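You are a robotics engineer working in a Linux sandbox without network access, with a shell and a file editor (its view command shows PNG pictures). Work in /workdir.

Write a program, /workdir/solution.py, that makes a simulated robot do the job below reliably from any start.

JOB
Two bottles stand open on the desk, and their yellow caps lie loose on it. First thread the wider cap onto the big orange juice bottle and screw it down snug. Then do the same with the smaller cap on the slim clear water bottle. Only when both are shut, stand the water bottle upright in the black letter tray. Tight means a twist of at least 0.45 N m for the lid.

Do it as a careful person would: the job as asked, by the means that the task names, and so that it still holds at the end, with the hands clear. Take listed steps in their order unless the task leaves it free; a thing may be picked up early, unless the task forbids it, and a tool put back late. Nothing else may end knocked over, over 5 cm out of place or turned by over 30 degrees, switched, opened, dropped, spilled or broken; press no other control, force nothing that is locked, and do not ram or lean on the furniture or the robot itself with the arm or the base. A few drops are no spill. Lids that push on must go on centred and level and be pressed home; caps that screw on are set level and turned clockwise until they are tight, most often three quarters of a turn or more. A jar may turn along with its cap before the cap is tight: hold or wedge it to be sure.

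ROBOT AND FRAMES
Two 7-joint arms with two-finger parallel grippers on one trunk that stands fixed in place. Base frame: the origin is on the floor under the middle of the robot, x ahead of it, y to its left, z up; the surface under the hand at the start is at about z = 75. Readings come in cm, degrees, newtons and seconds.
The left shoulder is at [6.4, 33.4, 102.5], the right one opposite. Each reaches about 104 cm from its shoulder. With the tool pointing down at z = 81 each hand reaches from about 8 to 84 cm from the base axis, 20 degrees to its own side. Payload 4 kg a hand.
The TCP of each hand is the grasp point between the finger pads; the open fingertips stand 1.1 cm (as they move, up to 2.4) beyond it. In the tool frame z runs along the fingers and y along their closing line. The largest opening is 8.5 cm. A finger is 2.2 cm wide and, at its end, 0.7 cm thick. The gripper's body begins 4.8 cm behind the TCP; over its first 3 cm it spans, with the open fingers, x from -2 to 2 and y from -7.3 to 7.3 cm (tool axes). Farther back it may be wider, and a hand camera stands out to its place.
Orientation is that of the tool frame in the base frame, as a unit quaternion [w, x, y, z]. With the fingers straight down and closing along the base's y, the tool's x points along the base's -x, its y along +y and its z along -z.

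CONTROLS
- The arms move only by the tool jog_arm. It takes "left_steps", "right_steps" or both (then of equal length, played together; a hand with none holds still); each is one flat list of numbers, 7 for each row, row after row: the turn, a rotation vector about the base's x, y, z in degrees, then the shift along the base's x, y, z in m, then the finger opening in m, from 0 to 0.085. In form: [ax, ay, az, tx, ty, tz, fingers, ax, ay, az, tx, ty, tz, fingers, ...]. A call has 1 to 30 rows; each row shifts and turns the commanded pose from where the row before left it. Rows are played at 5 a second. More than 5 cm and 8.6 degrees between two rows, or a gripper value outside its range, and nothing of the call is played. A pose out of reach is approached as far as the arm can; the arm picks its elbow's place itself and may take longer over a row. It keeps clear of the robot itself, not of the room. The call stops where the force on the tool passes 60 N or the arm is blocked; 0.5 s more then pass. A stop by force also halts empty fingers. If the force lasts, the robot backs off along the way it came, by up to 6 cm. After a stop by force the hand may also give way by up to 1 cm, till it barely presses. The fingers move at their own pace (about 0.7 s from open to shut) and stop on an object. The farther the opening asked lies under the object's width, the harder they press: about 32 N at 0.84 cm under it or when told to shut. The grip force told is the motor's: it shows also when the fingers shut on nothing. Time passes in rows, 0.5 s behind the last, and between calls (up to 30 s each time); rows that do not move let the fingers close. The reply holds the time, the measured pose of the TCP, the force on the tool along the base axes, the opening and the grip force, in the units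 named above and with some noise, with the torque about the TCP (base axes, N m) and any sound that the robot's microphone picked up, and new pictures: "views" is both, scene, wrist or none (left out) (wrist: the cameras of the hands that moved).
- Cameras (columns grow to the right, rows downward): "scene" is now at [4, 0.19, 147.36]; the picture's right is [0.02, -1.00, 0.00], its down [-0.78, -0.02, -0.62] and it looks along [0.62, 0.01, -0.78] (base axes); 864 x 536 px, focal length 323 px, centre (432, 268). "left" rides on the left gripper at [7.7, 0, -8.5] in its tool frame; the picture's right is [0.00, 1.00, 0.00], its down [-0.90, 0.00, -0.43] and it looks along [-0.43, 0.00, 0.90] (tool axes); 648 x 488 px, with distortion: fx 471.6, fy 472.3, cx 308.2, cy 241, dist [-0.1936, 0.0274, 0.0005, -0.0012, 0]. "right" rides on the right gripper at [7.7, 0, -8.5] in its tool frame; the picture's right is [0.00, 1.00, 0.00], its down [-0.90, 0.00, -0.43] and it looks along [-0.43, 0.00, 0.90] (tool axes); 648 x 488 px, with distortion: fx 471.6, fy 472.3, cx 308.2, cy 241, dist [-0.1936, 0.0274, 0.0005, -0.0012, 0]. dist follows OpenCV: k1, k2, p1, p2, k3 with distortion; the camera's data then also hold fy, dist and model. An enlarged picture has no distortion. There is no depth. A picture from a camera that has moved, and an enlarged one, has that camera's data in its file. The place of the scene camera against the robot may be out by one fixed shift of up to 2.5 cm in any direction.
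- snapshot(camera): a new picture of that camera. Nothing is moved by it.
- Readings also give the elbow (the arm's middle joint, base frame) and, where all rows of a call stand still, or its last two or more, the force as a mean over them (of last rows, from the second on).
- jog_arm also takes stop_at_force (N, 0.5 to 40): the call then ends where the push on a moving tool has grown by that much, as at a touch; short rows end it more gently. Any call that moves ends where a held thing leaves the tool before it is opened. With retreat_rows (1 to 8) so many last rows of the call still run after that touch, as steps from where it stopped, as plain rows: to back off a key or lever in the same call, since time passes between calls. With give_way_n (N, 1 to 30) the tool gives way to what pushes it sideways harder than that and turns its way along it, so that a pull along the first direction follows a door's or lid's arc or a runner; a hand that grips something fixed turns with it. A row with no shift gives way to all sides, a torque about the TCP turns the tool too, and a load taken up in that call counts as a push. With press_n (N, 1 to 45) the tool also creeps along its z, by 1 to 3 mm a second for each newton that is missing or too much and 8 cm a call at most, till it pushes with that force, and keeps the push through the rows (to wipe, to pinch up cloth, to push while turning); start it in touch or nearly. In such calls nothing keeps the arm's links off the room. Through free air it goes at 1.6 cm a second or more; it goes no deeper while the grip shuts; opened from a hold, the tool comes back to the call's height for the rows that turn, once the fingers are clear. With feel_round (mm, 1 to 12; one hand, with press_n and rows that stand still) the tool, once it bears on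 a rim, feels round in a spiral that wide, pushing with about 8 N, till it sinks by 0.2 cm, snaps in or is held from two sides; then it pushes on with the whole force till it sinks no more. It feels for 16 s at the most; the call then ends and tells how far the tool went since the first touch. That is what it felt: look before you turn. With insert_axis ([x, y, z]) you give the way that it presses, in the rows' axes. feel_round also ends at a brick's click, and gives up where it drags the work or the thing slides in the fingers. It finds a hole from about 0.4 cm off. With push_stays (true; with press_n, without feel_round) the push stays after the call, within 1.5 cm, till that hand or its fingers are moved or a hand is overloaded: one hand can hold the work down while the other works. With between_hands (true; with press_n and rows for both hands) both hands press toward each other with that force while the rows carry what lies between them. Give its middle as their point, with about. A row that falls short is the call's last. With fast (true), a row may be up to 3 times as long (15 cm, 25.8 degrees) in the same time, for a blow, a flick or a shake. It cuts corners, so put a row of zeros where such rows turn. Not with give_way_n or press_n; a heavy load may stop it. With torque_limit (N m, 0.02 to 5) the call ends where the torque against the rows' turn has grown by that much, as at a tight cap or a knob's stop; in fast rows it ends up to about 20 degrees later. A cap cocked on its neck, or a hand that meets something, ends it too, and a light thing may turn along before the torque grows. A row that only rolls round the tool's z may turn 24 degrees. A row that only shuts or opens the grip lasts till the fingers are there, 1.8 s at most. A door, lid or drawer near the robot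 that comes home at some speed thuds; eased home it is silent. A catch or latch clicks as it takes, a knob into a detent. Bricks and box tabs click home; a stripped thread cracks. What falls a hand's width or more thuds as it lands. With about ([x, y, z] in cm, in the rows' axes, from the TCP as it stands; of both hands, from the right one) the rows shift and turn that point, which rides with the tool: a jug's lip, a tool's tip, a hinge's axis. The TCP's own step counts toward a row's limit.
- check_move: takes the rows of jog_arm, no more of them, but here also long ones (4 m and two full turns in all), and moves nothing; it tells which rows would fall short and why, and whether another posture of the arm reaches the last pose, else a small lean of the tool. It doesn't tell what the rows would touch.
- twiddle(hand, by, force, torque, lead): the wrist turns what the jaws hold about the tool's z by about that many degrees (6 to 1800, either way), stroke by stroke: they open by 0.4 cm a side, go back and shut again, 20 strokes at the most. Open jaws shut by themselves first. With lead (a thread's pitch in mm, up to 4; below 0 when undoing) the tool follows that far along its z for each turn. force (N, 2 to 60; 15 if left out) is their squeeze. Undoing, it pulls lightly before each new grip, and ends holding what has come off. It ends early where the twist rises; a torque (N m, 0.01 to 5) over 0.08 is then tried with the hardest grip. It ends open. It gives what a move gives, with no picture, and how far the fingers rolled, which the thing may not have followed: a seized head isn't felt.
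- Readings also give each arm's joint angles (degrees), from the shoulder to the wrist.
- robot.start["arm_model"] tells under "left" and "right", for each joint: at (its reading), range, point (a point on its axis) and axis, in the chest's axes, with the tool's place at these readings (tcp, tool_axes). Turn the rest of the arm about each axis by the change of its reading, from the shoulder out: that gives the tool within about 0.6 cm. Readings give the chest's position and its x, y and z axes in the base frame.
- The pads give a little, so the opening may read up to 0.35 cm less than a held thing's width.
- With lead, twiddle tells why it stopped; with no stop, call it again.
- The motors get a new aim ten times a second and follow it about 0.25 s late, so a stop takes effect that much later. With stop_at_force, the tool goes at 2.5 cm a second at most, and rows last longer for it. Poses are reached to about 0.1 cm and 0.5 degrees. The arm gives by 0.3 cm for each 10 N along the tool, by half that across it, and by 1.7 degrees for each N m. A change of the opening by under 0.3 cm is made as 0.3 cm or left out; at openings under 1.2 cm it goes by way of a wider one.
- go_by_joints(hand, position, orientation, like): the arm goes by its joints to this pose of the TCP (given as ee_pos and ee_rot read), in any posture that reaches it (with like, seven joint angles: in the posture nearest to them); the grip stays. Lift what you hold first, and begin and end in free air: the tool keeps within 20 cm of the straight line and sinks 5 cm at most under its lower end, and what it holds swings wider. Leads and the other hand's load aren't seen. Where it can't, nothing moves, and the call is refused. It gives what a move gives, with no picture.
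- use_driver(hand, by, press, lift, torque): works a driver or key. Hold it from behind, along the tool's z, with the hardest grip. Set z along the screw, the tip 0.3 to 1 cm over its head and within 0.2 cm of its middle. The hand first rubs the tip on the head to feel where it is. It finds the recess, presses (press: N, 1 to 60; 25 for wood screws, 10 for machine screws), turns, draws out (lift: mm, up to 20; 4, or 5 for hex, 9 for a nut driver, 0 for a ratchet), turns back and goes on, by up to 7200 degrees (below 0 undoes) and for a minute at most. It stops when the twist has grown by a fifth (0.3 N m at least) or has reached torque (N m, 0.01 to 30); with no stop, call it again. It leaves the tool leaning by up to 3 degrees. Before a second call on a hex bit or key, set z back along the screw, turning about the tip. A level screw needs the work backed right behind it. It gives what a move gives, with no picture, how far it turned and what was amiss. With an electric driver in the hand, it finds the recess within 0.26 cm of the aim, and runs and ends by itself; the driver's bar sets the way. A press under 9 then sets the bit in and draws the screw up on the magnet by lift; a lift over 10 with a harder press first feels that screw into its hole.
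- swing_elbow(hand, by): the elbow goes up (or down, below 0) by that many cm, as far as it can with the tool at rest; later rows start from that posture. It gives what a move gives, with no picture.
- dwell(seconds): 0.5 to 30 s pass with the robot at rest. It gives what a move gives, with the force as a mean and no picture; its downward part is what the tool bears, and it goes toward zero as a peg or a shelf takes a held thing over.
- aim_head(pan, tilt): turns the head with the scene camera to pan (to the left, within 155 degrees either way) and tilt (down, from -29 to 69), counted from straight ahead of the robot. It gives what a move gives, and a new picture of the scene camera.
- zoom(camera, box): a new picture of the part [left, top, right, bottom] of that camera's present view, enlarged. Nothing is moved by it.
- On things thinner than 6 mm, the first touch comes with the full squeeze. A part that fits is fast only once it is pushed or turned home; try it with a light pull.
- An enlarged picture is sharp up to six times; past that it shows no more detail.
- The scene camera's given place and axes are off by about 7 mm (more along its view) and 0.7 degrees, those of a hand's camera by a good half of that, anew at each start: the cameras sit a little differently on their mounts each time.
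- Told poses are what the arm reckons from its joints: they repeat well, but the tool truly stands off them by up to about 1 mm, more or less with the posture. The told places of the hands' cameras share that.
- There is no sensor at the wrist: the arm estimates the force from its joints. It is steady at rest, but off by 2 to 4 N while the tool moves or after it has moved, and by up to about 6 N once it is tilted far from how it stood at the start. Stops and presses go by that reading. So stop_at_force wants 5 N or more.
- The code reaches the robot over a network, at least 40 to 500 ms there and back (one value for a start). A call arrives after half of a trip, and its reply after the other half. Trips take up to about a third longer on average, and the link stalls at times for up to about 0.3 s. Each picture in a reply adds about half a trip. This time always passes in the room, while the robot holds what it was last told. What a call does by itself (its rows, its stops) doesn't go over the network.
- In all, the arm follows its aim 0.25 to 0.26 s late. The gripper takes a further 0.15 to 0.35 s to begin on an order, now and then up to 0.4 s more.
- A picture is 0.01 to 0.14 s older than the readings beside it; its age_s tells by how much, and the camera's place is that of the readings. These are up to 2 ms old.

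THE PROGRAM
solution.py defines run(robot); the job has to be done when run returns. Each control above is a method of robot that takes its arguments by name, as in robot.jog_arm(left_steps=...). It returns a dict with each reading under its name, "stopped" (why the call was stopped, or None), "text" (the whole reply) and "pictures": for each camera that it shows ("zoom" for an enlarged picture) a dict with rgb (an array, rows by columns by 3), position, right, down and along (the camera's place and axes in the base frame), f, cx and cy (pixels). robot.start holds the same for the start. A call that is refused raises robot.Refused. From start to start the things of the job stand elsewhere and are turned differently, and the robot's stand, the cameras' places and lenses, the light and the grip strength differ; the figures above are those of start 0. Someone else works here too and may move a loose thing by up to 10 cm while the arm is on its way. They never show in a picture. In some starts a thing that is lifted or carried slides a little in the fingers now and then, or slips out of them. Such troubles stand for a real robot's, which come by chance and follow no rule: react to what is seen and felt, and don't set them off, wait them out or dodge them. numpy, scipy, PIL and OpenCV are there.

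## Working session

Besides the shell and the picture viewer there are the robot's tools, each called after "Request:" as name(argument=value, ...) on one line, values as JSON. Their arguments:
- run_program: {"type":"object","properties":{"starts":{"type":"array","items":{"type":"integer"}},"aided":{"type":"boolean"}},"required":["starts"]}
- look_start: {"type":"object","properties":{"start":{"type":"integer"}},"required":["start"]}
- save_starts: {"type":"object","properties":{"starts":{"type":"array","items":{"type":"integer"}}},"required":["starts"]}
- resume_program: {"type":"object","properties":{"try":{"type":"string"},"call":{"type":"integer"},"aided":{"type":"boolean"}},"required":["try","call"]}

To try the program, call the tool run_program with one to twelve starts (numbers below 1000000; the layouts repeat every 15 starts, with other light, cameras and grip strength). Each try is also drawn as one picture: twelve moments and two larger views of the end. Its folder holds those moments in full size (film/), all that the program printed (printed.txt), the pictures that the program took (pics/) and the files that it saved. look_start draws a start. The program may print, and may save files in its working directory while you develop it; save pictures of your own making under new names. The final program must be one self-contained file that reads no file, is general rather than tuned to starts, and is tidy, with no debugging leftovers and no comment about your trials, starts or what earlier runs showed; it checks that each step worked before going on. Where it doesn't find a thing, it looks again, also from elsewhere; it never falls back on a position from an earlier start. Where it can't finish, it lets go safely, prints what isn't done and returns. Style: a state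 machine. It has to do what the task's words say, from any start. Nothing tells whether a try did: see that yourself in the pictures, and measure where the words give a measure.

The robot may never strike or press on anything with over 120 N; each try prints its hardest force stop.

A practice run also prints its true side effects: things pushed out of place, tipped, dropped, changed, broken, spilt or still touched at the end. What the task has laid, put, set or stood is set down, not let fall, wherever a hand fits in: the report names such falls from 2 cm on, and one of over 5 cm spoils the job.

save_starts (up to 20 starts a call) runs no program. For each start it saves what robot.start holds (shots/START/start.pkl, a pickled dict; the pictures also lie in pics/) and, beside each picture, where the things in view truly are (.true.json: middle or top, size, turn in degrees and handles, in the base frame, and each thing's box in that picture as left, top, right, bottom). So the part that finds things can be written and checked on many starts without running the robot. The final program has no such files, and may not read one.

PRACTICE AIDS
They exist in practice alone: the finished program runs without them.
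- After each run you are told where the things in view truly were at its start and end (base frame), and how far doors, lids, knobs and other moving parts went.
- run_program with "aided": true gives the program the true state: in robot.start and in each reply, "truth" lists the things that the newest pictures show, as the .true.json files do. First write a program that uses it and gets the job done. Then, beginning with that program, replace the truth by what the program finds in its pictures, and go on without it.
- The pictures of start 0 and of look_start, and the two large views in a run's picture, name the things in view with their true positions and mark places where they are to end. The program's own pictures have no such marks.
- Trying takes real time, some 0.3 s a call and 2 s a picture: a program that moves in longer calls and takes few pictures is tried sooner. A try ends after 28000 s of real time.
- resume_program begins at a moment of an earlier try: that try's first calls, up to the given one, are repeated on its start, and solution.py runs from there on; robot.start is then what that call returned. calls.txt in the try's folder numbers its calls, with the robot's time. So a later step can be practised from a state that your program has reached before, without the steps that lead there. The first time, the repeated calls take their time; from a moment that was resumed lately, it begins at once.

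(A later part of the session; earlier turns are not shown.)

```bash
cd /workdir && sed -n 1,420p src/e_job.py
```

```text
# ---------------------------------------------------------------- the job

CAP_GRIP = 2.47     # height of the TCP over the lower edge of a cap that it holds
TIGHT = 0.5         # the twist asked for, with a margin for the reading
SNUG = 0.7          # the twist at which there is no need to go on
MOST_SETBACKS = 5   # for each state
MOST_STATES = 150
SWEEP = ((40.0, -30.0), (68.0, -30.0), (68.0, 0.0), (40.0, 0.0),
         (40.0, 30.0), (68.0, 30.0), (40.0, -52.0), (68.0, -52.0))


class Job:
    """The state machine: each state is a method that returns the next one, or None at the end."""

    def __init__(self, robot):
        self.rig = Rig(robot)
        self.arms = {side: Arm(self.rig, side) for side in SHOULDER}
        self.left, self.right = self.arms["left"], self.arms["right"]
        self.juice, self.water = make_bottles()
        self.desk = Desk([self.juice, self.water, self.juice.cap, self.water.cap])
        self.bottle = self.juice      # the one in work
        self.stance = []              # ways for the left hand to steady it
        self.juice_home = None        # where the juice belongs while it stands elsewhere
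        self.unloaded_force = None    # what the left hand read before it bore down
        self.cap_as_taken = None      # how the cap lay in the fingers when they shut on it

    def run(self):
        state, setbacks = self.survey, Counter()
        for count in itertools.count():
            if state is None:
                return
            try:
                state = state() if count < MOST_STATES else self.give_up()
            except (Trouble, self.rig.robot.Refused) as trouble:
                print(f"{state.__name__}: {trouble}")
                setbacks[state.__name__] += 1
                state = self.recover if max(setbacks.values()) < MOST_SETBACKS else self.give_up

    # -- getting about

    def launch(self, plans):
        """Takes an arm to the start of the best of plans that it has a clear swing to."""
        for last_try in (False, True):
            for plan in sorted(plans[:40], key=self.effort):
                arm = self.arms[plan.side]
                other = self.right if arm is self.left else self.left
                swing = body(arm.side, np.linspace(arm.joints, plan.joints[0], 16)[1:], OPEN)
                room = self.desk.clearance(*swing)
                if (room.min() > min(2.5, room[-1] - 0.1)
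                        and room_between(swing, body(other.side, other.joints, OPEN)).min() > 0.0):
                    try:
                        arm.travel(plan)
                    except self.rig.robot.Refused:
                        continue
                    return arm, plan
            if plans and not last_try:
                arm = self.arms[plans[0].side]
                arm.move(hover(arm.side, arm.position, arm.rotation, TRAVEL_HEIGHT + 10.0), slack=10.0)
        raise Trouble("no clear way for the arm")

    def effort(self, plan):
        return 0.04 * np.abs(plan.joints[0] - self.arms[plan.side].joints).sum() - plan.merit

    def park(self, *arms):
        for arm in arms:
            if not arm.parked:
                self.launch(park_plans(self.desk, arm.side))
                arm.parked = True

    def start(self, plans):
        """Clears the other arm away, then launches one of plans."""
        if not plans:
            raise Trouble("out of reach")
        side = plans[0].side
        self.park(*[arm for arm in self.arms.values() if arm.side != side])
        return self.launch([plan for plan in plans if plan.side == side])

    # -- looking

    def sought(self):
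        return [self.juice, self.water] + [bottle.cap for bottle in (self.juice, self.water) if not bottle.capped]

    def locate_tray(self):
        """Finds the tray with the head's camera, turning the head if it has to; returns the last view."""
        for pan in (None, 25.0, -25.0, 0.0):
            if pan is not None:
                self.rig.call("aim_head", pan=pan, tilt=52.0)
            view = self.rig.view("scene")
            tray = view.find_tray()
            if tray:
                self.desk.tray_xy, self.desk.tray_yaw = tray
                break
        return view

    def scan(self):
        """Rough places of the tray and of all things, from the head's camera."""
        whole = self.locate_tray()
        tiles = []
        for x, y in itertools.product((36.0, 66.0), (-35.0, -3.0, 29.0)):
            column, row = whole.project(np.array([[x, y, DESK + 10.0]]))[0]
            half = np.array([1.0, 0.62]) * (150.0 if x < 50.0 else 115.0)
            middle = np.clip([column, row], half, np.array([whole.width, whole.height]) - half)
            tiles.append(self.rig.view("scene", np.concatenate([middle - half, middle + half])))
        for thing in self.sought():
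            sightings = [sighting for sighting in (tile.find(thing.mark) for tile in tiles)
                         if sighting and sighting.xy[0] > DESK_FRONT + thing.radius]
            if sightings:
                thing.xy = max(sightings, key=lambda sighting: sighting.support).xy

    def look_at(self, xy, unsure, height=TRAVEL_HEIGHT):
        """Looks down at xy with a hand's camera and strikes what it shows well off the list unsure."""
        sides = ("right", "left") if xy[1] < 18.0 else ("left", "right")
        arm, _ = self.start(look_plans(self.desk, sides[0], xy, height) or look_plans(self.desk, sides[1], xy, height))
        view = arm.view()
        bottle = self.bottle
        if (not bottle.capped and bottle.xy is xy and not view.find(bottle.mark, near=xy)
                and view.find(bottle.capped_mark, near=xy, within=4.0)):
            bottle.wear_cap()
            unsure[:] = [thing for thing in unsure if thing is not bottle.cap]
        for thing in list(unsure):
            sighting = view.find(thing.mark)
            if sighting:
                thing.xy = sighting.xy
                if distance(view.origin, thing.xy) < 20.0 or distance(xy, thing.xy) < 4.0:
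                    unsure.remove(thing)

    def sight(self, view, thing, tolerance):
        """Where view shows thing, which has to be about where it was."""
        sighting = view.find(thing.mark, near=thing.xy)
        if sighting is None:
            raise Trouble(f"the {thing.name} isn't to be seen")
        if distance(sighting.xy, thing.xy) > tolerance:
            thing.xy = sighting.xy
            raise Trouble(f"the {thing.name} has moved")
        return sighting.xy

    def pinpoint(self, thing, tolerance):
        """Measures thing from over it, from two opposite sides, so that the camera's own errors cancel."""
        hand = self.right
        for _ in range(2):
            if np.linalg.norm(hand.position - at_height(thing.xy, PASSING_HEIGHT)) > 1.0:
                hand.move(at_height(thing.xy, PASSING_HEIGHT), attitude(hand.yaw))
            if abs(hand.joints[6]) < 30.0:
                hand.wind_to(math.copysign(70.0, hand.joints[6]))
            first = self.sight(hand.view(), thing, tolerance)
            hand.roll(math.copysign(180.0, -hand.joints[6]))
            second = self.sight(hand.view(), thing, tolerance)
            if distance(first, second) > 2.5:
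                raise Trouble(f"the {thing.name} has moved")
            thing.xy = (first + second) / 2.0
            if distance(thing.xy, hand.position) < 1.5:
                return

    def cap_in_hand(self):
        """The level distance and the height of the held cap from the camera, as they seem."""
        hand, cap = self.right, self.bottle.cap
        view, mark = hand.view(), cap.mark.standing_on(hand.position[2] - CAP_GRIP)
        sighting = view.measure(mark, hand.position[:2])
        if not hand.holds(cap) or sighting.support < 0.4:
            raise Trouble(f"the {cap.name} doesn't sit well in the fingers")
        line = (at_height(sighting.xy, (mark.low + mark.high) / 2.0) - view.origin) @ hand.rotation
        return np.hypot(*line[:2]), line[2]

    def slide_of_cap(self):
        """How far the cap has slid up between the fingers since they took it."""
        (aside_then, depth_then), (aside, depth) = self.cap_as_taken, self.cap_in_hand()
        slide = depth_then - depth * aside_then / aside
        if abs(slide) > 0.8:
            raise Trouble(f"the {self.bottle.cap.name} has slid too far in the fingers")
        return slide

    # -- handling

    def grasp(self, arm, thing, point):
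        """Comes down on thing from a little over point and shuts the fingers."""
        arm.move(at_height(point, arm.position[2]), exact=True)
        if arm.lower(point[2], force=9.0) and arm.position[2] > point[2] + 0.3:
            raise Trouble(f"the fingers met something over the {thing.name}")
        arm.set_opening(0.0)
        if not arm.holds(thing):
            raise Trouble(f"the fingers missed the {thing.name}")

    def take(self, arm, thing, point):
        self.grasp(arm, thing, point)
        arm.load, arm.way_out = thing, [partial(self.set_down, arm, thing, point[2], leeway=math.inf)]

    def set_down(self, arm, thing, height, leeway=2.0):
        """Lowers thing till it stands, which it should do with the TCP at about height, and lets go of it."""
        if arm.position[2] > height + 10.0:
            arm.move(at_height(arm.position, height + 4.0), pace=2.0)
        arm.lower(height - 1.0)
        if arm.position[2] > height + 0.4:
            arm.lower(height - 1.0)
        if arm.position[2] > height + leeway:
            raise Trouble(f"something is under the {thing.name}")
        arm.way_out = []
        arm.set_opening(opening_for(thing))

    def carry(self, thing, goal, lift, floor=DESK):
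        """Takes thing from above and sets it down at goal."""
        way = self.desk.route(thing, goal, tray=floor == DESK)
        arm, plan = self.start(carry_plans(self.desk, thing, way, lift) if way else [])
        rotation = plan.pose[1]
        arm.set_opening(opening_for(thing))
        arm.move(at_height(grip_point(thing, thing.xy, rotation), PASSING_HEIGHT))
        for height, tolerance in ((7.0, 2.0), (3.5, 1.0)):
            arm.move(grip_point(thing, thing.xy, rotation) + height * UP)
            thing.xy = self.sight(arm.view(), thing, tolerance)
        point = grip_point(thing, thing.xy, rotation)
        self.take(arm, thing, point)
        arm.move(point + min(lift, 3.0) * UP, pace=1.0)
        for corner in [thing.xy] + way[1:]:
            arm.go_in(grip_point(thing, corner, rotation) + lift * UP, pace=1.8)
        arm.way_out.append(partial(arm.move, arm.position, pace=1.0))
        self.set_down(arm, thing, point[2] + floor - DESK)
        thing.xy = goal
        arm.back_out()

    def move_aside(self, bottle):
        """Stands bottle at a free place where both hands can work on it."""
        for spot in free_spots(self.desk, bottle, 7.0):
            if (distance(spot, bottle.xy) < 4.0 or distance(spot, SHOULDER["right"]) > 60.0
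                    or not (bottle.tight or stances(self.desk, bottle, spot))):
                continue
            way = self.desk.route(bottle, spot)
            if way and carry_plans(self.desk, bottle, way, 1.2):
                if bottle is self.juice and self.juice_home is None:
                    self.juice_home = bottle.xy
                self.carry(bottle, spot, 1.2)
                return
        raise Trouble(f"no place to work on the {bottle.name}")

    def bear_down(self, force):
        """The steadying hand presses its bottle onto the desk, which then helps to stop it from turning."""
        self.unloaded_force = self.left.reading("wrist_force")[2]
        self.left.rest(12, press_n=float(self.unloaded_force + force), insert_axis=[0, 0, -1], push_stays=True)

    def take_new_grip(self):
        """Opens round the cap on the neck, winds the wrist back and takes the cap again.

        Returns the twist that the hand read while it turned on nothing: that bias changes with the posture.
        """
        bottle, hand = self.bottle, self.right
        hand.set_opening(bottle.cap.width + 1.2)
        hand.wind_to(130.0)
        hand.move(at_height(bottle.xy, bottle.seat + CAP_GRIP - 0.1), attitude(hand.yaw), exact=True)
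        idle = np.mean([hand.nudge() for _ in range(3)])
        hand.set_opening(0.0)
        if not hand.holds(bottle.cap):
            raise Trouble(f"the fingers missed the {bottle.cap.name}")
        return idle

    def free_hands(self):
        """Puts back what the hands carry, lets go of what they hold and takes them up into free air."""
        for arm in (self.right, self.left):
            if arm.load is not None and arm.gap < arm.load.width - 1.0:
                arm.load, arm.way_out = None, []
            if arm is self.left and self.unloaded_force is not None:
                force, self.unloaded_force = max(self.unloaded_force, 1.0), None
                arm.rest(12, press_n=float(force), insert_axis=[0, 0, -1])
            if arm.load is None and (arm.way_out or arm.opening == 0.0):
                arm.set_opening(OPEN if arm.way_out else min(arm.gap + 2.2, OPEN))
            arm.back_out()
            if arm.opening < OPEN:
                arm.set_opening(OPEN)

    def ways_to_cap(self, cap_xy, holder_joints):
        return pick_yaws(self.desk, self.bottle.cap, cap_xy, self.bottle.xy, holder_spheres(holder_joints))

    def done_with(self, bottle, twist):
        print(f"The {bottle.cap.name} is on the {bottle.name}, tightened with {twist:.2f} N m.")
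        bottle.tight = True
        return self.let_go

    def in_tray(self):
        return self.water.xy is not None and self.desk.outside_tray(self.water.xy) < -self.water.radius

    # -- states

    def survey(self):
        """Finds all things: roughly from the head, then each from close by."""
        self.park(self.left, self.right)
        self.scan()
        unsure, sweep = self.sought(), list(SWEEP)
        while unsure:
            placed = [thing for thing in unsure if thing.xy is not None]
            if placed:
                thing = min(placed, key=lambda other: other.xy[1])
                expected = thing.xy
                self.look_at(expected, unsure)
                if thing in unsure and thing.xy is expected:
                    thing.xy = None
            elif sweep:
                self.look_at(np.array(sweep.pop(0)), unsure, TRAVEL_HEIGHT + 10.0)
            else:
                raise Trouble(f"the {unsure[0].name} isn't to be found")
        return self.choose

    def choose(self):
        """Picks the next piece of work."""
        if self.water.tight:
            if self.juice_home is not None and self.desk.floor_room(self.juice_home, self.juice) > 0.0:
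                return self.put_back
            return self.finish if self.in_tray() else self.stow
        self.bottle = bottle = self.water if self.juice.tight else self.juice
        self.stance = stances(self.desk, bottle, bottle.xy)
        if not self.stance:
            return self.bring_near
        if bottle.capped:
            return self.steady
        with_cap = [plan for plan in self.stance[:5] if len(self.ways_to_cap(bottle.cap.xy, plan.joints[-1])) >= 4]
        if not with_cap:
            return self.lay_out_cap
        self.stance = with_cap
        return self.steady

    def bring_near(self):
        self.move_aside(self.bottle)
        return self.choose

    def lay_out_cap(self):
        """Lays the cap where the upright right hand can take it, or else clears the nearest bottle away from it."""
        cap = self.bottle.cap
        spots = (spot for spot in free_spots(self.desk, cap, 9.0)[:40]
                 if len(self.ways_to_cap(spot, self.stance[0].joints[-1])) >= 14)
        for spot in itertools.islice(spots, 4):
            way = self.desk.route(cap, spot)
            for lift in (2.5, PASSING_HEIGHT - DESK - CAP_GRIP) if way else ():
                if carry_plans(self.desk, cap, way, lift):
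                    self.carry(cap, spot, lift)
                    return self.choose
        nearest = min(self.juice, self.water, key=lambda bottle: distance(bottle.xy, cap.xy))
        if distance(nearest.xy, cap.xy) > 20.0:
            raise Trouble(f"the {cap.name} can't be reached")
        self.move_aside(nearest)
        return self.choose

    def steady(self):
        """The left hand takes the bottle by its shoulder, guided by the right hand's camera."""
        bottle, holder, hand = self.bottle, self.left, self.right
        self.start(capper_plans(self.desk, bottle, bottle.xy, holder_spheres(self.stance[0].joints[-1])))
        bottle.xy = self.sight(hand.view(), bottle, 2.5)
        self.pinpoint(bottle, 2.0)
        capper = body("right", hand.joints, OPEN)
        _, plan = self.launch([plan for plan in self.stance
                               if room_between(holder_spheres(plan.joints[-1]), capper)[0] > 1.0])
        for point in hold_way(bottle, bottle.xy, plan.yaw)[1:]:
            holder.go_in(point, plan.pose[1], exact=point[2] == bottle.hold_height)
            self.sight(hand.view(), bottle, 1.2)
        holder.set_opening(bottle.hold_gap[1])
        if holder.gap > bottle.hold_gap[1] + 0.2:
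            raise Trouble(f"the hand is too low on the {bottle.name}")
        holder.set_opening(0.0)
        if holder.gap < bottle.hold_gap[0]:
            raise Trouble(f"the hand missed the {bottle.name}")
        self.bear_down(14.0 if bottle is self.juice else 20.0)
        self.pinpoint(bottle, 2.0)
        return self.return_to_cap if bottle.capped else self.fetch_cap

    def fetch_cap(self):
        cap, hand = self.bottle.cap, self.right
        hand.set_opening(opening_for(cap))
        self.pinpoint(cap, 14.0)
        yaws = self.ways_to_cap(cap.xy, self.left.joints)
        if not yaws:
            raise Trouble(f"the {cap.name} can't be reached")
        rotation = attitude(yaws[0])
        point = grip_point(cap, cap.xy, rotation)
        hand.roll_to(yaws[0])
        hand.move(at_height(point, PASSING_HEIGHT), rotation)
        hand.move(point + 6.0 * UP, rotation)
        self.sight(hand.view(), cap, 1.2)
        hand.move(point + 3.0 * UP, rotation, exact=True)
        self.take(hand, cap, point)
        self.cap_as_taken = self.cap_in_hand()
        hand.move(at_height(point, PASSING_HEIGHT), pace=3.0)
        return self.seat_cap

    def seat_cap(self):
        """Sets the cap level on the neck and, if it lands on the rim, feels it into place."""
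        bottle, hand = self.bottle, self.right
        hand.go_in(at_height(bottle.xy, PASSING_HEIGHT), pace=3.0)
        hand.way_out.append(partial(hand.roll_to, hand.yaw))
        hand.wind_to(130.0)
        slide = self.slide_of_cap()
        seated = bottle.seat + CAP_GRIP - slide
        hand.go_in(at_height(bottle.xy, seated + 2.0), attitude(hand.yaw), pace=1.5, exact=True)
        hand.lower(seated - 0.8)
        if hand.position[2] > seated - 0.7:
            hand.rest(6, press_n=8)
        landed = hand.position[2]
        if landed > seated + 0.25:
            hand.rest(10, press_n=10, feel_round=5)
        leeway = 0.8 if landed - hand.position[2] > 0.5 else 0.35
        if not (hand.holds(bottle.cap) and -0.7 < hand.position[2] - seated < leeway):
            raise Trouble(f"the {bottle.cap.name} doesn't sit on the neck")
        hand.load, hand.way_out = None, []
        bottle.wear_cap()
        if abs(slide) > 0.15:
            self.take_new_grip()
        return self.screw_down

    def return_to_cap(self):
        """Takes up a cap again that was left on its neck."""
        bottle, hand = self.bottle, self.right
        hand.set_opening(opening_for(bottle.cap))
        hand.wind_to(130.0)
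        self.grasp(hand, bottle.cap, at_height(bottle.xy, bottle.seat + CAP_GRIP - 0.1))
        return self.screw_down

    def screw_down(self):
        """Turns the cap clockwise under a light push till it begins to bite."""
        hand = self.right
        twists = [hand.twist]
        for _ in range(12):
            if hand.joints[6] < -105.0:
                self.take_new_grip()
            stopped = hand.play([(-8.0 * UP, STILL)] * 7, press_n=8, torque_limit=0.3)
            twists.append(hand.nudge(press_n=8) if stopped else hand.twist)
            if twists[-1] > np.median(twists[:-1]) + (0.15 if stopped else 0.35):
```

```bash
cd /workdir && sed -n 420,490p src/e_job.py; cat dev/spy.py; cat dev/bx.sh; cat dev/sub.py; cat dev/x_crush.py; cat dev/tp.py | head -60; cat dev/vw.py
```

```text
            if twists[-1] > np.median(twists[:-1]) + (0.15 if stopped else 0.35):
                return self.tighten
        raise Trouble(f"the {self.bottle.cap.name} doesn't catch the thread")

    def tighten(self):
        """Turns on by a few degrees at a time, under a push that helps the bottle to stay, till the twist is there."""
        bottle, hand = self.bottle, self.right
        firm = []
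        for _ in range(4):
            idle, twists = self.take_new_grip(), []
            for _ in range(10):
                twists.append(hand.nudge(press_n=10) - idle)
                if twists[-1] >= TIGHT:
                    firm = sorted(firm + twists[-1:])
                if len(firm) >= bottle.firm_steps or len(firm) >= 2 and firm[-2] >= SNUG:
                    return self.done_with(bottle, firm[-2])
            if max(twists) < 0.2:
                return self.screw_down
        if len(firm) < 2:
            raise Trouble(f"the {bottle.cap.name} doesn't get tight")
        return self.done_with(bottle, firm[-2])

    def let_go(self):
        self.free_hands()
        return self.choose

    def put_back(self):
        self.carry(self.juice, self.juice_home, 1.2)
        self.juice_home = None
        return self.choose

    def stow(self):
        """Stands the water bottle in the middle of the tray; the survey then shows whether it stands there."""
        self.park(self.left, self.right)
        self.locate_tray()
        if self.desk.tray_xy is None:
            raise Trouble("the tray isn't to be found")
        self.carry(self.water, self.desk.tray_xy, TRAY_RIM + 2.0 - DESK, TRAY_FLOOR)
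        return self.survey

    def finish(self):
        self.park(self.left, self.right)
        print("Both bottles are shut, and the water bottle stands in the tray.")

    def recover(self):
        self.free_hands()
        return self.survey

    def give_up(self):
        for step in (self.free_hands, self.free_hands, partial(self.park, self.left, self.right)):
            try:
                step()
            except (Trouble, self.rig.robot.Refused) as trouble:
                print(f"give_up: {trouble}")
        undone = [f"the {bottle.name} isn't shut tight" for bottle in (self.juice, self.water) if not bottle.tight]
        if not self.in_tray():
            undone.append("the water bottle doesn't stand in the tray")
        if self.juice_home is not None:
            undone.append("the juice bottle isn't back in its place")
        print("Not done: " + ("; ".join(undone) or "the last check") + ".")


def run(robot):
    Job(robot).run()


# ---- dev only: log truth and calls
_run = run


class _Spy:
    def __init__(s, robot):
        s._r = robot; s.start = robot.start; s.Refused = robot.Refused; s._last = {}; s._n = 0; s._rd = robot.start
        s._log = open('log.txt', 'w'); s._note(robot.start)
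        s.start = dict(s.start); s.start['pictures'] = dict(s.start.get('pictures') or {})
        for c in ('scene', 'left', 'right'):
            if c not in s.start['pictures']: s.start['pictures'][c] = robot.snapshot(camera=c)['pictures'][c]

    def _note(s, r):
        for t in r.get('truth') or []:
            if t['name'][:5] == 'lette' and 'top' not in t: continue
            k = t['name'][:5] + (str(sorted(t['size'])[1]) if t['name'] == 'lid' else '')
            p = np.array(t.get('centre', t.get('top')), float); v = (p, t.get('yaw'), t.get('tilt'))
            o = s._last.get(k)
            if o is None or np.abs(o[0] - p).max() > 0.15 or (v[1] is not None and abs((o[1] - v[1] + 180) % 360 - 180) > 3) or (v[2] is not None and abs(o[2] - v[2]) > 1):
                s._last[k] = v; m = f"      truth #{s._n} {k} {p.tolist()} yaw {v[1]} tilt {v[2]}"
                s._log.write(m + '\n')

    def __getattr__(s, name):
        f = getattr(s._r, name)

        def g(**k):
            r = f(**k); s._n += 1
            o = {a: b for a, b in k.items() if not a.endswith('_steps')}
            hs = [h for h in ('left', 'right') if h + '_steps' in k or k.get('hand') == h]
            m = f"#{s._n} {name} {o if name != 'go_by_joints' else np.round(k['like']).tolist()}"
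            if 'clock' in r:
                s._rd = r; m += f" t={r['clock']:.1f}"
                for h in hs:
                    m += f" {h} n={len(k.get(h + '_steps', [])) // 7} p={r[h + '_ee_pos']} g={r[h + '_finger_gap']}/{r[h + '_grasp_force']} F={r[h + '_wrist_force']} Tz={r[h + '_wrist_torque'][2]} q={np.round(r[h + '_joint angles']).astype(int).tolist()}"
                for h in ('left', 'right'):
                    if h not in hs: m += f" ({h[0]} {r[h + '_ee_pos']} {r[h + '_finger_gap']} Fz={r[h + '_wrist_force'][2]} Tz={r[h + '_wrist_torque'][2]})"
                ex = [l for l in r['text'].split('\n') if l and not l.startswith(('left', 'right', 'chest', 'head', 'clock', 'truth', 'stops so far'))]
                if ex: m += ' || ' + ' | '.join(ex)[:400]
            s._log.write(m + '\n'); s._note(r); s._log.flush()
            return r
        return g


def run(robot):
    import builtins, functools
    spy = _Spy(robot)
    globals()['print'] = lambda *a: (builtins.print(*a), builtins.print('>>>', *a, file=spy._log))
    def wrap(name):
        f = getattr(Job, name)
        @functools.wraps(f)
        def g(self):
            print(f"[{self.rig.readings['clock']:.0f} s] {name}", *[t.xy.round(1) for t in self.desk.standing()] if name == 'choose' else [])
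            return f(self)
        setattr(Job, name, g)
    names = list(vars(Job)); [wrap(n) for n in names[names.index('survey'):] if callable(getattr(Job, n)) and not n.startswith('_')]
    f0 = Job.slide_of_cap
    def sl(self):
        s = f0(self)
        if abs(s) > 0.1: print('SLIDE', round(s, 2))
        return s
    Job.slide_of_cap = sl
    _run(spy)
#!/bin/sh
cd /workdir
cat src/a_head.py src/b_vision.py src/c_geometry.py src/d_motion.py src/e_job.py $1 dev/spy.py > solution.py
def sub(f,*pairs):
    s=open('/workdir/'+f).read()
    for a,b in pairs:
        assert s.count(a)==1,(f,a,s.count(a)); s=s.replace(a,b)
    open('/workdir/'+f,'w').write(s)
def between(f,a,b,new):
    s=open('/workdir/'+f).read(); i=s.index(a); j=s.index(b,i) if b else len(s)
    open('/workdir/'+f,'w').write(s[:i]+new+s[j:])

def run(robot):
    job = Job(robot)
    holder = job.left
    job.right.opening = 8.5
    home, rot = holder.position, holder.rotation
    for ahead, turn in ((0, 0), (0.5, 0), (-0.5, 0), (0, 10)):
        for z in (93.2, 93.0, 92.85, 92.7, 92.55, 92.4, 92.1):
            holder.set_opening(5.6)
            r = turned('z', turn) @ rot
            holder.move(at_height(home[:2] + ahead * r[:2, 2], z), r, exact=True)
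            w = 4.0 + (92.7 - z) * 0.62
            holder.set_opening(w - 0.6)
            print(ahead, turn, z, holder.position[2], 'under', round(w - holder.gap, 2), holder.reading('grasp_force'), 'crack' in job.rig.readings['text'])
        print()
import sys,pickle,json,time,numpy as np
exec(open('src/a_head.py').read()+open('src/c_geometry.py').read())
np.set_printoptions(precision=0,suppress=True,linewidth=170)
def layout(i):
    T={}
    for j in (i,i%15,i%15+15):
      if j<20:
        for c in ('scene','left','right'):
            for t in json.load(open(f'shots/{j}/pics/000_{c}.true.json'))['things']:
                if 'centre' in t: T[t['size'][0]]=np.array(t['centre'][:2])
                else: T['tray']=t
    T.setdefault(4.1,np.array([37,-29.]))
    J,W=make_bottles(); J.xy,W.xy,J.cap.xy,W.cap.xy=T[8.2],T[6.4],T[4.1],T[3.2]
    d=Desk([J,W,J.cap,W.cap]); d.tray_xy=np.array(T['tray']['top'][:2]); d.tray_yaw=T['tray']['yaw']
    return d,J,W
if __name__=='__main__':
  for i in range(15):
    d,J,W=layout(i)
    for b in (J,W):
        t0=time.time(); st=stances(d,b,b.xy); o=f'{i} {b.name[:5]} {b.xy} '
        if not st:
            for xy in free_spots(d,b,7.0):
                if distance(xy,SHOULDER['right'])>60: continue
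                st=stances(d,b,xy); way=st and d.route(b,xy); cp=way and carry_plans(d,b,way,1.2)
                if cp: o+=f'MOVE {xy} via{len(way)} {cp[0].side} pitch {np.degrees(np.arcsin(-cp[0].pose[1][2,2])):.0f} {cp[0].joints[0]} '; b.xy=xy; break
        for k,p in enumerate(st[:5]):
            y=pick_yaws(d,b.cap,b.cap.xy,b.xy,holder_spheres(p.joints[-1]))
            if y: break
        if st: print(o,k,'yaw',p.yaw,'m %.0f/%.0f'%(p.merit,st[0].merit),p.joints[-1],'pick',len(y),'t%.1f'%(time.time()-t0))
        else: print(o,'NONE')
        b.wear_cap()
    way=d.route(W,d.tray_xy,False); cp=carry_plans(d,W,way,8.0)
    print('    stow',len(way),cp and (cp[0].side,round(np.degrees(np.arcsin(-cp[0].pose[1][2,2]))),cp[0].joints[0]))
import sys,json,numpy as np,cv2,glob,os
exec(open('/workdir/src/a_head.py').read()+open('/workdir/src/b_vision.py').read())
np.set_printoptions(precision=2,suppress=True,linewidth=170)
def pic(path):
    p=json.load(open(path[:-4]+'.json')); p['rgb']=cv2.imread(path)[...,::-1].copy(); return p
def view(path):
    cam=os.path.basename(path)[4:-4]; cam='scene' if cam=='zoom' else cam
    return View(pic(path),white_balance(pic(sorted(glob.glob(os.path.dirname(path)+f'/*_{cam}.png'))[0])['rgb']))
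def overlay(v,mark,s,size=110,k=3):
    im=cv2.resize(np.clip(v.rgb,0,255).astype(np.uint8)[...,::-1],None,fx=k,fy=k,interpolation=cv2.INTER_CUBIC)
    a=np.linspace(0,6.283,60)
    for z,c in((mark.low,(0,0,255)),(mark.high,(255,0,0))):
        P=v.project(np.stack([s.xy[0]+s.radius*np.cos(a),s.xy[1]+s.radius*np.sin(a),a*0+z],1))
        for p in P: cv2.circle(im,(int((p[0]+.5)*k),int((p[1]+.5)*k)),1,c,-1)
    c=(P.mean(0)*k).astype(int); im=cv2.copyMakeBorder(im,*[size*k]*4,cv2.BORDER_CONSTANT)
    return im[c[1]:c[1]+2*size*k,c[0]:c[0]+2*size*k]
```

```bash
cd /workdir && grep -n -E ">>>|stopped|Stopped|force" runs/024_start6/log.txt | cut -c1-420 | head -50
```

```text
6:>>> [0 s] survey
24:>>> [24 s] choose [ 53.2 -26.3] [62.5  6.6] [ 41.9 -23.9] [39.9  0. ]
25:>>> [24 s] steady
45:>>> [67 s] fetch_cap
52:#43 jog_arm {} t=78.4 right n=10 p=[42.26, -23.55, 90.3] g=6.24/0.6 F=[-1.6, -0.3, 5.7] Tz=-0.22 q=[-27, 27, -56, 116, 32, 48, 74] (l [53.59, -26.21, 91.76] 5.71 Fz=5.9 Tz=-0.53) || stopped in row 7 (right hand): the force on the tool passed its limit at 79 N (the readings are from after the stop) (hand on the other arm); the commanded pose is now the measured one
54:>>> fetch_cap: stopped in row 7 (right hand): the force on the tool passed its limit at 79 N (the readings are from after the stop) (hand on the other arm); the commanded pose is now the measured one
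55:>>> [78 s] recover
65:>>> [97 s] survey
83:>>> [124 s] choose [ 53.6 -26.3] [62.5  6.6] [ 41.9 -23.9] [39.9  0. ]
84:>>> [124 s] steady
104:>>> [169 s] fetch_cap
111:#95 jog_arm {} t=179.7 right n=10 p=[41.91, -23.88, 91.43] g=6.24/0.4 F=[-2.6, 0.5, 1.2] Tz=-0.14 q=[-17, 23, -41, 111, 18, 53, 88] (l [53.88, -26.43, 91.75] 5.8 Fz=2.5 Tz=-0.5) || stopped in row 6 (right hand): the force on the tool passed its limit at 60 N (the readings are from after the stop) (hand on the other arm); the commanded pose is now the measured one
112:>>> fetch_cap: stopped in row 6 (right hand): the force on the tool passed its limit at 60 N (the readings are from after the stop) (hand on the other arm); the commanded pose is now the measured one
113:>>> [180 s] recover
123:>>> [197 s] survey
141:>>> [226 s] choose [ 53.8 -26.5] [62.5  6.6] [ 41.9 -23.9] [39.9 -0. ]
142:>>> [226 s] steady
163:>>> [272 s] fetch_cap
170:#147 jog_arm {} t=282.9 right n=10 p=[42.51, -23.57, 89.72] g=6.24/0.8 F=[-9.9, -3.8, 15.7] Tz=0.12 q=[-17, 21, -39, 119, 22, 39, 85] (l [54.44, -26.51, 92.02] 5.52 Fz=5.1 Tz=-0.82) || stopped in row 8 (right hand): the force on the tool passed its limit at 100 N (the readings are from after the stop) (hand on the other arm); the commanded pose is now the measured one
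172:>>> fetch_cap: stopped in row 8 (right hand): the force on the tool passed its limit at 100 N (the readings are from after the stop) (hand on the other arm); the commanded pose is now the measured one
173:>>> [283 s] recover
183:>>> [302 s] survey
201:>>> [329 s] choose [ 54.4 -26.5] [62.5  6.6] [ 41.9 -23.9] [39.9 -0. ]
202:>>> [329 s] steady
223:>>> [376 s] fetch_cap
233:#203 jog_arm {'stop_at_force': 9.0} t=393.6 right n=14 p=[41.98, -23.96, 77.45] g=6.19/0.0 F=[0.8, 0.6, -0.3] Tz=-0.08 q=[-29, 64, -73, 119, 73, 64, 118] (l [54.58, -26.7, 91.69] 5.84 Fz=21.5 Tz=-0.4)
238:>>> [400 s] seat_cap
249:#212 jog_arm {'stop_at_force': 7.0} t=409.3 right n=14 p=[54.56, -26.76, 97.37] g=4.03/44.4 F=[0.1, -1.8, -0.8] Tz=-0.16 q=[-30, 53, -82, 82, 52, 89, 129] (l [54.54, -26.77, 91.73] 5.8 Fz=22.6 Tz=-0.46) || stopped in row 11 (right hand): the force on the tool changed by as much as was asked; the commanded pose now lies on the row's line, as far along as the tool got
252:>>> [411 s] screw_down
261:#218 jog_arm {'press_n': 8, 'torque_limit': 0.3} t=421.0 right n=7 p=[54.6, -26.81, 97.09] g=4.03/44.3 F=[1.4, -0.9, 0.7] Tz=-0.4 q=[-2, 29, -15, 83, 8, 69, -88] (l [54.57, -26.8, 91.74] 5.8 Fz=21.1 Tz=0.03) || stopped in row 5 (right hand): the torque grew by the amount asked; the commanded pose is now the measured one
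264:>>> [423 s] tighten
278:>>> The wide cap is on the juice bottle, tightened with 0.71 N m.
279:>>> [443 s] let_go
291:>>> [465 s] choose [ 54.5 -26.7] [62.5  6.6] [39.9 -0. ]
292:>>> [465 s] bring_near
301:#250 jog_arm {'stop_at_force': 9.0} t=489.6 right n=17 p=[61.98, 7.01, 96.89] g=8.53/0.2 F=[0.8, 0.4, -1.2] Tz=-0.07 q=[45, 50, -2, 48, 26, 75, 104] (l [30.05, 58.0, 115.97] 8.53 Fz=0.2 Tz=0.09)
307:#254 jog_arm {'stop_at_force': 7.0} t=498.6 right n=11 p=[53.39, 0.2, 96.89] g=2.65/44.9 F=[-0.5, 1.7, -3.2] Tz=-0.21 q=[47, 34, 0, 79, 27, 62, 96] (l [30.06, 58.0, 115.97] 8.53 Fz=0.4 Tz=0.08) || stopped in row 9 (right hand): the force on the tool changed by as much as was asked; the commanded pose now lies on the row's line, as far along as the tool got
312:>>> [504 s] choose [ 54.5 -26.7] [54.  0.] [39.9 -0. ]
313:>>> [504 s] steady
333:>>> [549 s] fetch_cap
343:#286 jog_arm {'stop_at_force': 9.0} t=565.4 right n=14 p=[39.97, -0.02, 77.51] g=5.31/0.0 F=[0.1, -0.5, -0.3] Tz=-0.19 q=[10, 61, -62, 99, 62, 61, 46] (l [53.98, -0.32, 92.79] 3.97 Fz=22.0 Tz=-0.45)
348:>>> [571 s] seat_cap
356:#294 jog_arm {'stop_at_force': 7.0} t=580.0 right n=14 p=[53.89, -0.37, 98.21] g=3.13/44.5 F=[1.9, 0.7, -0.1] Tz=-0.12 q=[8, 59, -80, 59, 59, 97, 123] (l [53.97, -0.37, 92.8] 3.97 Fz=21.6 Tz=-0.6) || stopped in row 12 (right hand): the force on the tool changed by as much as was asked; the commanded pose now lies on the row's line, as far along as the tool got
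360:>>> [582 s] screw_down
369:#300 jog_arm {'press_n': 8, 'torque_limit': 0.3} t=593.1 right n=7 p=[53.89, -0.41, 97.92] g=3.13/44.5 F=[1.5, -1.1, -0.7] Tz=-0.5 q=[26, 42, -18, 60, 12, 80, -113] (l [53.93, -0.37, 92.81] 3.97 Fz=21.7 Tz=-0.09) || stopped in row 6 (right hand): the torque grew by the amount asked; the commanded pose is now the measured one
372:>>> [595 s] tighten
387:>>> The small cap is on the water bottle, tightened with 0.75 N m.
388:>>> [617 s] let_go
403:>>> [637 s] choose [ 54.5 -26.7] [53.8 -0.4]
404:>>> [637 s] stow
```

```bash
cd /workdir && grep -n -E ">>>" runs/024_start18/log.txt | cut -c1-200 | head -30; sed -n 1,60p runs/024_start8/log.txt | cut -c1-100 | head -3; grep -n -i -B6 -A2 "crack" runs/024_start8/log.txt | cut -c1-420 | head -30
```

```text
6:>>> [0 s] survey
24:>>> [26 s] choose [ 58.8 -36.7] [73.4  5. ] [ 41.4 -24. ] [39.5 -0.1]
25:>>> [26 s] steady
46:>>> [74 s] fetch_cap
63:>>> [102 s] seat_cap
78:>>> [121 s] screw_down
90:>>> [133 s] tighten
106:>>> The wide cap is on the juice bottle, tightened with 0.72 N m.
107:>>> [158 s] let_go
120:>>> [179 s] choose [ 59.  -37.1] [73.4  5. ] [39.5 -0.1]
121:>>> [179 s] bring_near
141:>>> [219 s] choose [ 59.  -37.1] [57. -3.] [39.5 -0.1]
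142:>>> [219 s] steady
146:>>> steady: the water bottle isn't to be seen
147:>>> [238 s] recover
148:>>> [238 s] survey
179:>>> survey: the water bottle isn't to be found
180:>>> [289 s] recover
181:>>> [289 s] survey
212:>>> survey: the water bottle isn't to be found
213:>>> [341 s] recover
214:>>> [341 s] survey
245:>>> survey: the water bottle isn't to be found
246:>>> [393 s] recover
247:>>> [393 s] survey
278:>>> survey: the water bottle isn't to be found
279:>>> [445 s] recover
280:>>> [445 s] survey
311:>>> survey: the water bottle isn't to be found
312:>>> [499 s] give_up
      truth #0 orang [63.0, -27.2, 85.4] yaw -12.0 tilt 0
      truth #0 water [45.9, 6.2, 85.6] yaw 167.0 tilt 0
      truth #0 lette [49.1, 37.5, 75.4] yaw 89.0 tilt None
129-#98 jog_arm {} t=225.9 left n=7 p=[46.01, 6.31, 95.19] g=8.53/0.0 F=[1.5, 2.5, -1.9] Tz=-0.12 q=[-23, 52, -27, 109, -65, 65, -29] (r [45.94, 6.31, 103.55] 8.53 Fz=1.1 Tz=-0.22)
130-#99 snapshot {'camera': 'right'}
131-#100 jog_arm {} t=227.8 left n=4 p=[45.88, 6.28, 92.8] g=8.53/0.1 F=[2.5, 2.7, -1.6] Tz=-0.4 q=[-22, 55, -26, 109, -65, 63, -26] (r [45.94, 6.31, 103.55] 8.53 Fz=1.2 Tz=-0.18)
132-#101 jog_arm {} t=229.1 left n=3 p=[46.02, 6.27, 92.66] g=8.53/0.0 F=[1.9, 2.6, -2.6] Tz=-0.53 q=[-22, 56, -26, 108, -65, 64, -26] (r [45.94, 6.32, 103.55] 8.53 Fz=0.8 Tz=-0.19)
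133-#102 snapshot {'camera': 'right'}
134-#103 jog_arm {} t=231.1 left n=3 p=[46.02, 6.27, 92.67] g=4.63/0.0 F=[1.8, 2.6, -2.5] Tz=-0.53 q=[-22, 56, -26, 108, -65, 64, -26] (r [45.94, 6.32, 103.55] 8.53 Fz=0.8 Tz=-0.2)
135:#104 jog_arm {} t=232.9 left n=3 p=[45.99, 6.32, 92.7] g=3.12/40.6 F=[1.9, 3.3, 0.7] Tz=-0.2 q=[-22, 56, -26, 108, -65, 64, -26] (r [45.93, 6.32, 103.55] 8.53 Fz=0.8 Tz=-0.19) || heard: crack
136->>> steady: the hand missed the water bottle
137->>> [233 s] recover
```

```bash
cd /workdir && ls runs | tail -8; for r in runs/025* runs/026* runs/027*; do echo == $r; cat $r/printed.txt | cut -c1-200 | head -40; done
```

```text
024_start25
024_start28
024_start5
024_start6
024_start8
025_start8
026_start8
027_start8
== runs/025_start8
0.6 3.54 3.64 4.4 [46.02  6.26 93.3 ] False False
0.6 3.24 3.64 16.4 [46.    6.26 93.29] False False
0.6 2.94 3.64 24.9 [45.99  6.26 93.3 ] False False
0.6 2.64 3.56 39.6 [45.98  6.28 93.33] False False
0.6 2.34 3.56 40.0 [45.98  6.28 93.33] False False
0.6 2.04 3.56 39.6 [45.98  6.27 93.33] False False
0.6 0 3.56 39.4 [45.98  6.27 93.34] False False
0.3 3.72 3.84 5.1 [46.07  6.28 92.99] False False
0.3 3.42 3.84 16.4 [46.07  6.28 92.99] False False
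0.3 3.12 3.84 25.9 [46.05  6.29 92.99] False False
0.3 2.82 3.77 39.0 [46.04  6.3  93.03] False False
0.3 2.52 3.77 38.7 [46.05  6.3  93.03] False False
0.3 2.22 3.77 39.0 [46.05  6.3  93.04] False False
0.3 0 3.77 39.0 [46.05  6.3  93.04] False False
0.0 3.9 4.0 4.9 [46.06  6.25 92.66] False False
0.0 3.6 4.0 16.0 [46.05  6.25 92.66] False False
0.0 3.3 4.0 25.4 [46.05  6.26 92.67] False False
0.0 3.0 4.0 42.4 [46.05  6.26 92.67] False False
0.0 2.7 4.0 41.4 [46.05  6.26 92.68] False False
0.0 2.4 4.0 41.4 [46.05  6.26 92.68] False False
0.0 0 4.0 41.2 [46.05  6.26 92.69] False False
== runs/026_start8
3.9 4.05 4.6 [46.02  6.27 92.68] False
3.6 3.96 15.9 [45.99  6.29 92.71] False
3.3 3.79 21.4 [45.99  6.3  92.71] False
3.0 3.77 36.3 [45.98  6.32 92.76] False
0.0 3.96 42.9 [45.98  6.28 92.8 ] False

8.5 8.53 0.0 [45.99  6.31 92.68] False
4.6 4.63 0.0 [45.99  6.31 92.69] False
3.3 3.96 28.6 [45.98  6.31 92.73] False

8.5 8.53 0.0 [46.    6.32 92.65] False
4.6 4.61 0.0 [46.    6.32 92.65] False
3.0 3.56 23.0 [46.01  6.32 92.67] False

8.5 8.53 0.1 [46.01  6.32 92.69] False
4.6 4.63 0.1 [46.01  6.32 92.69] False
3.8 3.88 2.3 [46.    6.32 92.7 ] False
0.0 3.79 42.6 [46.02  6.3  92.76] False

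8.5 8.53 0.0 [46.02  6.31 92.66] False
4.6 4.61 0.1 [46.02  6.32 92.66] False
0.0 3.79 43.6 [46.01  6.3  92.74] False

8.5 8.53 0.1 [45.96  6.34 92.63] False
0.0 3.84 42.4 [45.99  6.28 92.67] False

== runs/027_start8
0 0 93.2 93.19 under -0.03 24.9 False
0 0 93.0 92.99 under -0.03 25.2 False
0 0 92.85 92.79 under -0.05 28.3 False
0 0 92.7 92.78 under 0.04 22.6 False
0 0 92.55 92.63 under 0.25 12.4 False
0 0 92.4 92.41 under 0.23 13.0 False
0 0 92.1 92.13 under 0.25 14.8 False

0.5 0 93.2 93.23 under 0.13 18.9 False
0.5 0 93.0 93.02 under 0.09 21.3 False
0.5 0 92.85 92.8 under 0.07 22.5 False
0.5 0 92.7 92.71 under 0.08 21.0 False
0.5 0 92.55 92.62 under 0.17 16.4 False
0.5 0 92.4 92.43 under 0.31 10.5 False
0.5 0 92.1 92.07 under 0.3 12.3 False

-0.5 0 93.2 93.23 under -0.03 25.9 False
-0.5 0 93.0 93.03 under -0.07 28.7 False
-0.5 0 92.85 92.81 under -0.09 26.0 False
-0.5 0 92.7 92.75 under 0.12 21.3 False
-0.5 0 92.55 92.53 under 0.21 18.2 False
-0.5 0 92.4 92.39 under 0.23 16.3 False
-0.5 0 92.1 92.1 under 0.21 16.2 False

0 10 93.2 93.16 under 0.01 25.3 False
0 10 93.0 93.04 under 0.02 25.2 False
0 10 92.85 92.85 under -0.01 25.5 False
0 10 92.7 92.64 under -0.05 26.3 False
0 10 92.55 92.55 under -0.03 24.3 False
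0 10 92.4 92.35 under -0.05 27.3 False
0 10 92.1 92.15 under -0.03 25.4 False
```

```bash
cd /workdir && sed -n 121,146p runs/024_start18/log.txt | cut -c1-330; echo; grep -n ">>>" runs/024_start14/log.txt | head -20 | cut -c1-200
```

```text
>>> [179 s] bring_near
#89 go_by_joints [-110.0, 18.0, -88.0, 81.0, 18.0, 98.0, 159.0] t=184.2 right n=0 p=[29.97, -57.97, 116.01] g=8.51/0.0 F=[1.9, -0.3, 1.7] Tz=0.12 q=[-106, 20, -86, 80, 20, 98, 158] (l [56.98, -19.73, 109.02] 8.51 Fz=-0.2 Tz=0.44)
#90 go_by_joints [29.0, 41.0, 0.0, 41.0, 15.0, 78.0, 143.0] t=191.9 left n=0 p=[70.12, 6.33, 111.03] g=8.51/0.0 F=[1.6, 0.6, -2.0] Tz=0.18 q=[28, 41, -4, 41, 18, 78, 142] (r [29.99, -57.98, 116.0] 8.51 Fz=0.8 Tz=0.11)
#91 jog_arm {} t=193.2 left n=3 p=[70.12, 6.32, 111.03] g=8.51/0.0 F=[1.7, 0.7, -1.9] Tz=0.18 q=[28, 41, -4, 41, 18, 78, 142] (r [29.98, -57.98, 116.0] 8.51 Fz=0.8 Tz=0.12)
#92 jog_arm {} t=195.2 left n=6 p=[72.72, 4.89, 103.41] g=8.51/0.0 F=[1.8, 1.1, 1.1] Tz=0.14 q=[28, 46, -1, 46, 16, 69, 141] (r [29.98, -57.98, 116.0] 8.51 Fz=0.8 Tz=0.11)
#93 jog_arm {} t=196.4 left n=3 p=[72.72, 4.81, 103.97] g=8.51/0.1 F=[1.3, 0.5, -0.6] Tz=0.24 q=[28, 46, -1, 44, 16, 70, 141] (r [29.98, -57.98, 116.0] 8.51 Fz=0.8 Tz=0.1)
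#94 snapshot {'camera': 'left'}
#95 jog_arm {} t=198.3 left n=4 p=[73.56, 4.88, 100.49] g=8.51/0.1 F=[0.7, 1.0, -2.5] Tz=0.2 q=[28, 47, -1, 48, 17, 66, 140] (r [29.99, -57.98, 116.0] 8.51 Fz=0.8 Tz=0.12)
#96 snapshot {'camera': 'left'}
#97 jog_arm {'stop_at_force': 9.0} t=202.7 left n=17 p=[73.56, 4.88, 96.92] g=8.51/0.0 F=[1.1, 1.0, -2.4] Tz=0.11 q=[28, 48, -1, 52, 18, 60, 138] (r [29.98, -57.98, 116.0] 8.51 Fz=0.8 Tz=0.11)
#98 jog_arm {} t=204.8 left n=3 p=[73.56, 4.89, 96.95] g=2.64/38.7 F=[0.7, 1.4, -0.2] Tz=0.11 q=[28, 48, -1, 53, 18, 60, 138] (r [29.98, -57.98, 116.0] 8.51 Fz=0.8 Tz=0.11)
#99 jog_arm {} t=206.3 left n=4 p=[73.62, 4.93, 98.4] g=2.6/38.8 F=[0.4, 1.6, -0.3] Tz=0.0 q=[28, 48, -1, 51, 17, 62, 139] (r [29.98, -57.98, 116.0] 8.51 Fz=0.8 Tz=0.11)
#100 jog_arm {} t=210.6 left n=18 p=[56.31, -3.12, 97.91] g=2.6/38.9 F=[1.1, 1.4, -3.1] Tz=0.14 q=[46, 34, 2, 77, 23, 55, 117] (r [29.98, -57.97, 116.0] 8.51 Fz=1.0 Tz=0.11)
      truth #100 water [59.8, -1.7, 85.8] yaw -173.0 tilt 19
#101 jog_arm {'stop_at_force': 7.0} t=212.1 left n=10 p=[56.35, -3.14, 97.92] g=2.6/38.8 F=[1.9, 1.4, -3.0] Tz=0.02 q=[46, 34, 2, 77, 22, 55, 117] (r [29.99, -57.98, 116.0] 8.51 Fz=1.3 Tz=0.12) || stopped in row 4 (left hand): the force on the tool changed by as much as was asked; the commanded pose now lies on the row's line, a
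#102 jog_arm {'stop_at_force': 7.0} t=213.5 left n=10 p=[56.36, -3.15, 97.92] g=2.6/38.7 F=[1.7, 1.8, -3.4] Tz=0.08 q=[46, 34, 2, 76, 23, 55, 117] (r [29.99, -57.98, 116.0] 8.51 Fz=0.9 Tz=0.12) || stopped in row 4 (left hand): the force on the tool changed by as much as was asked; the commanded pose now lies on the row's line, a
#103 jog_arm {} t=215.6 left n=3 p=[56.36, -3.13, 97.93] g=8.51/0.0 F=[0.9, 1.2, -2.1] Tz=0.13 q=[46, 34, 2, 76, 23, 55, 117] (r [29.98, -57.98, 116.0] 8.51 Fz=0.8 Tz=0.11)
      truth #103 water [51.6, -2.9, 78.2] yaw 105.0 tilt 90
#104 jog_arm {} t=217.3 left n=5 p=[56.35, -3.13, 103.52] g=8.51/0.0 F=[0.8, 0.8, -1.3] Tz=0.03 q=[45, 32, 0, 70, 22, 64, 120] (r [29.98, -57.98, 116.0] 8.51 Fz=0.8 Tz=0.1)
#105 jog_arm {} t=219.0 left n=5 p=[56.35, -3.08, 110.98] g=8.51/0.0 F=[-0.6, 2.2, -1.0] Tz=-0.03 q=[45, 31, -1, 58, 21, 76, 125] (r [29.98, -57.98, 116.0] 8.51 Fz=0.8 Tz=0.1)
>>> [219 s] choose [ 59.  -37.1] [57. -3.] [39.5 -0.1]
>>> [219 s] steady
#106 go_by_joints [70.0, -18.0, 92.0, 81.0, 18.0, 98.0, 159.0] t=224.5 left n=0 p=[29.92, 57.99, 115.98] g=8.51/0.0 F=[-0.1, 0.9, -0.3] Tz=0.09 q=[65, -20, 86, 83, 20, 98, 159] (r [29.98, -57.98, 116.0] 8.51 Fz=0.4 Tz=0.13)
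#107 go_by_joints [30.0, 38.0, -0.0, 41.0, -0.0, 101.0, -90.0] t=237.8 right n=0 p=[54.78, -4.33, 110.95] g=8.51/0.0 F=[0.5, 1.0, 2.8] Tz=0.12 q=[30, 38, -1, 41, 1, 102, -90] (l [29.98, 57.96, 115.99] 8.51 Fz=-1.0 Tz=0.14)
#108 snapshot {'camera': 'right'}
>>> steady: the water bottle isn't to be seen

6:>>> [0 s] survey
24:>>> [26 s] choose [ 61.1 -29.5] [60.3 11.9] [ 36.9 -29.2] [35.1 -5.2]
25:>>> [26 s] steady
47:>>> [71 s] fetch_cap
62:>>> [96 s] seat_cap
76:>>> [112 s] screw_down
88:>>> [125 s] tighten
104:>>> The wide cap is on the juice bottle, tightened with 0.66 N m.
105:>>> [148 s] let_go
118:>>> [167 s] choose [ 60.9 -29.5] [60.3 11.9] [35.1 -5.2]
119:>>> [167 s] bring_near
140:>>> [208 s] choose [ 60.9 -29.5] [54.  3.] [35.1 -5.2]
141:>>> [208 s] steady
162:>>> [258 s] fetch_cap
178:>>> fetch_cap: stopped in row 13 (right hand): the held thing left the tool; the commanded pose is now the measured one
179:>>> [281 s] recover
188:>>> [298 s] survey
222:>>> survey: the small cap isn't to be found
223:>>> [358 s] recover
224:>>> [358 s] survey
```

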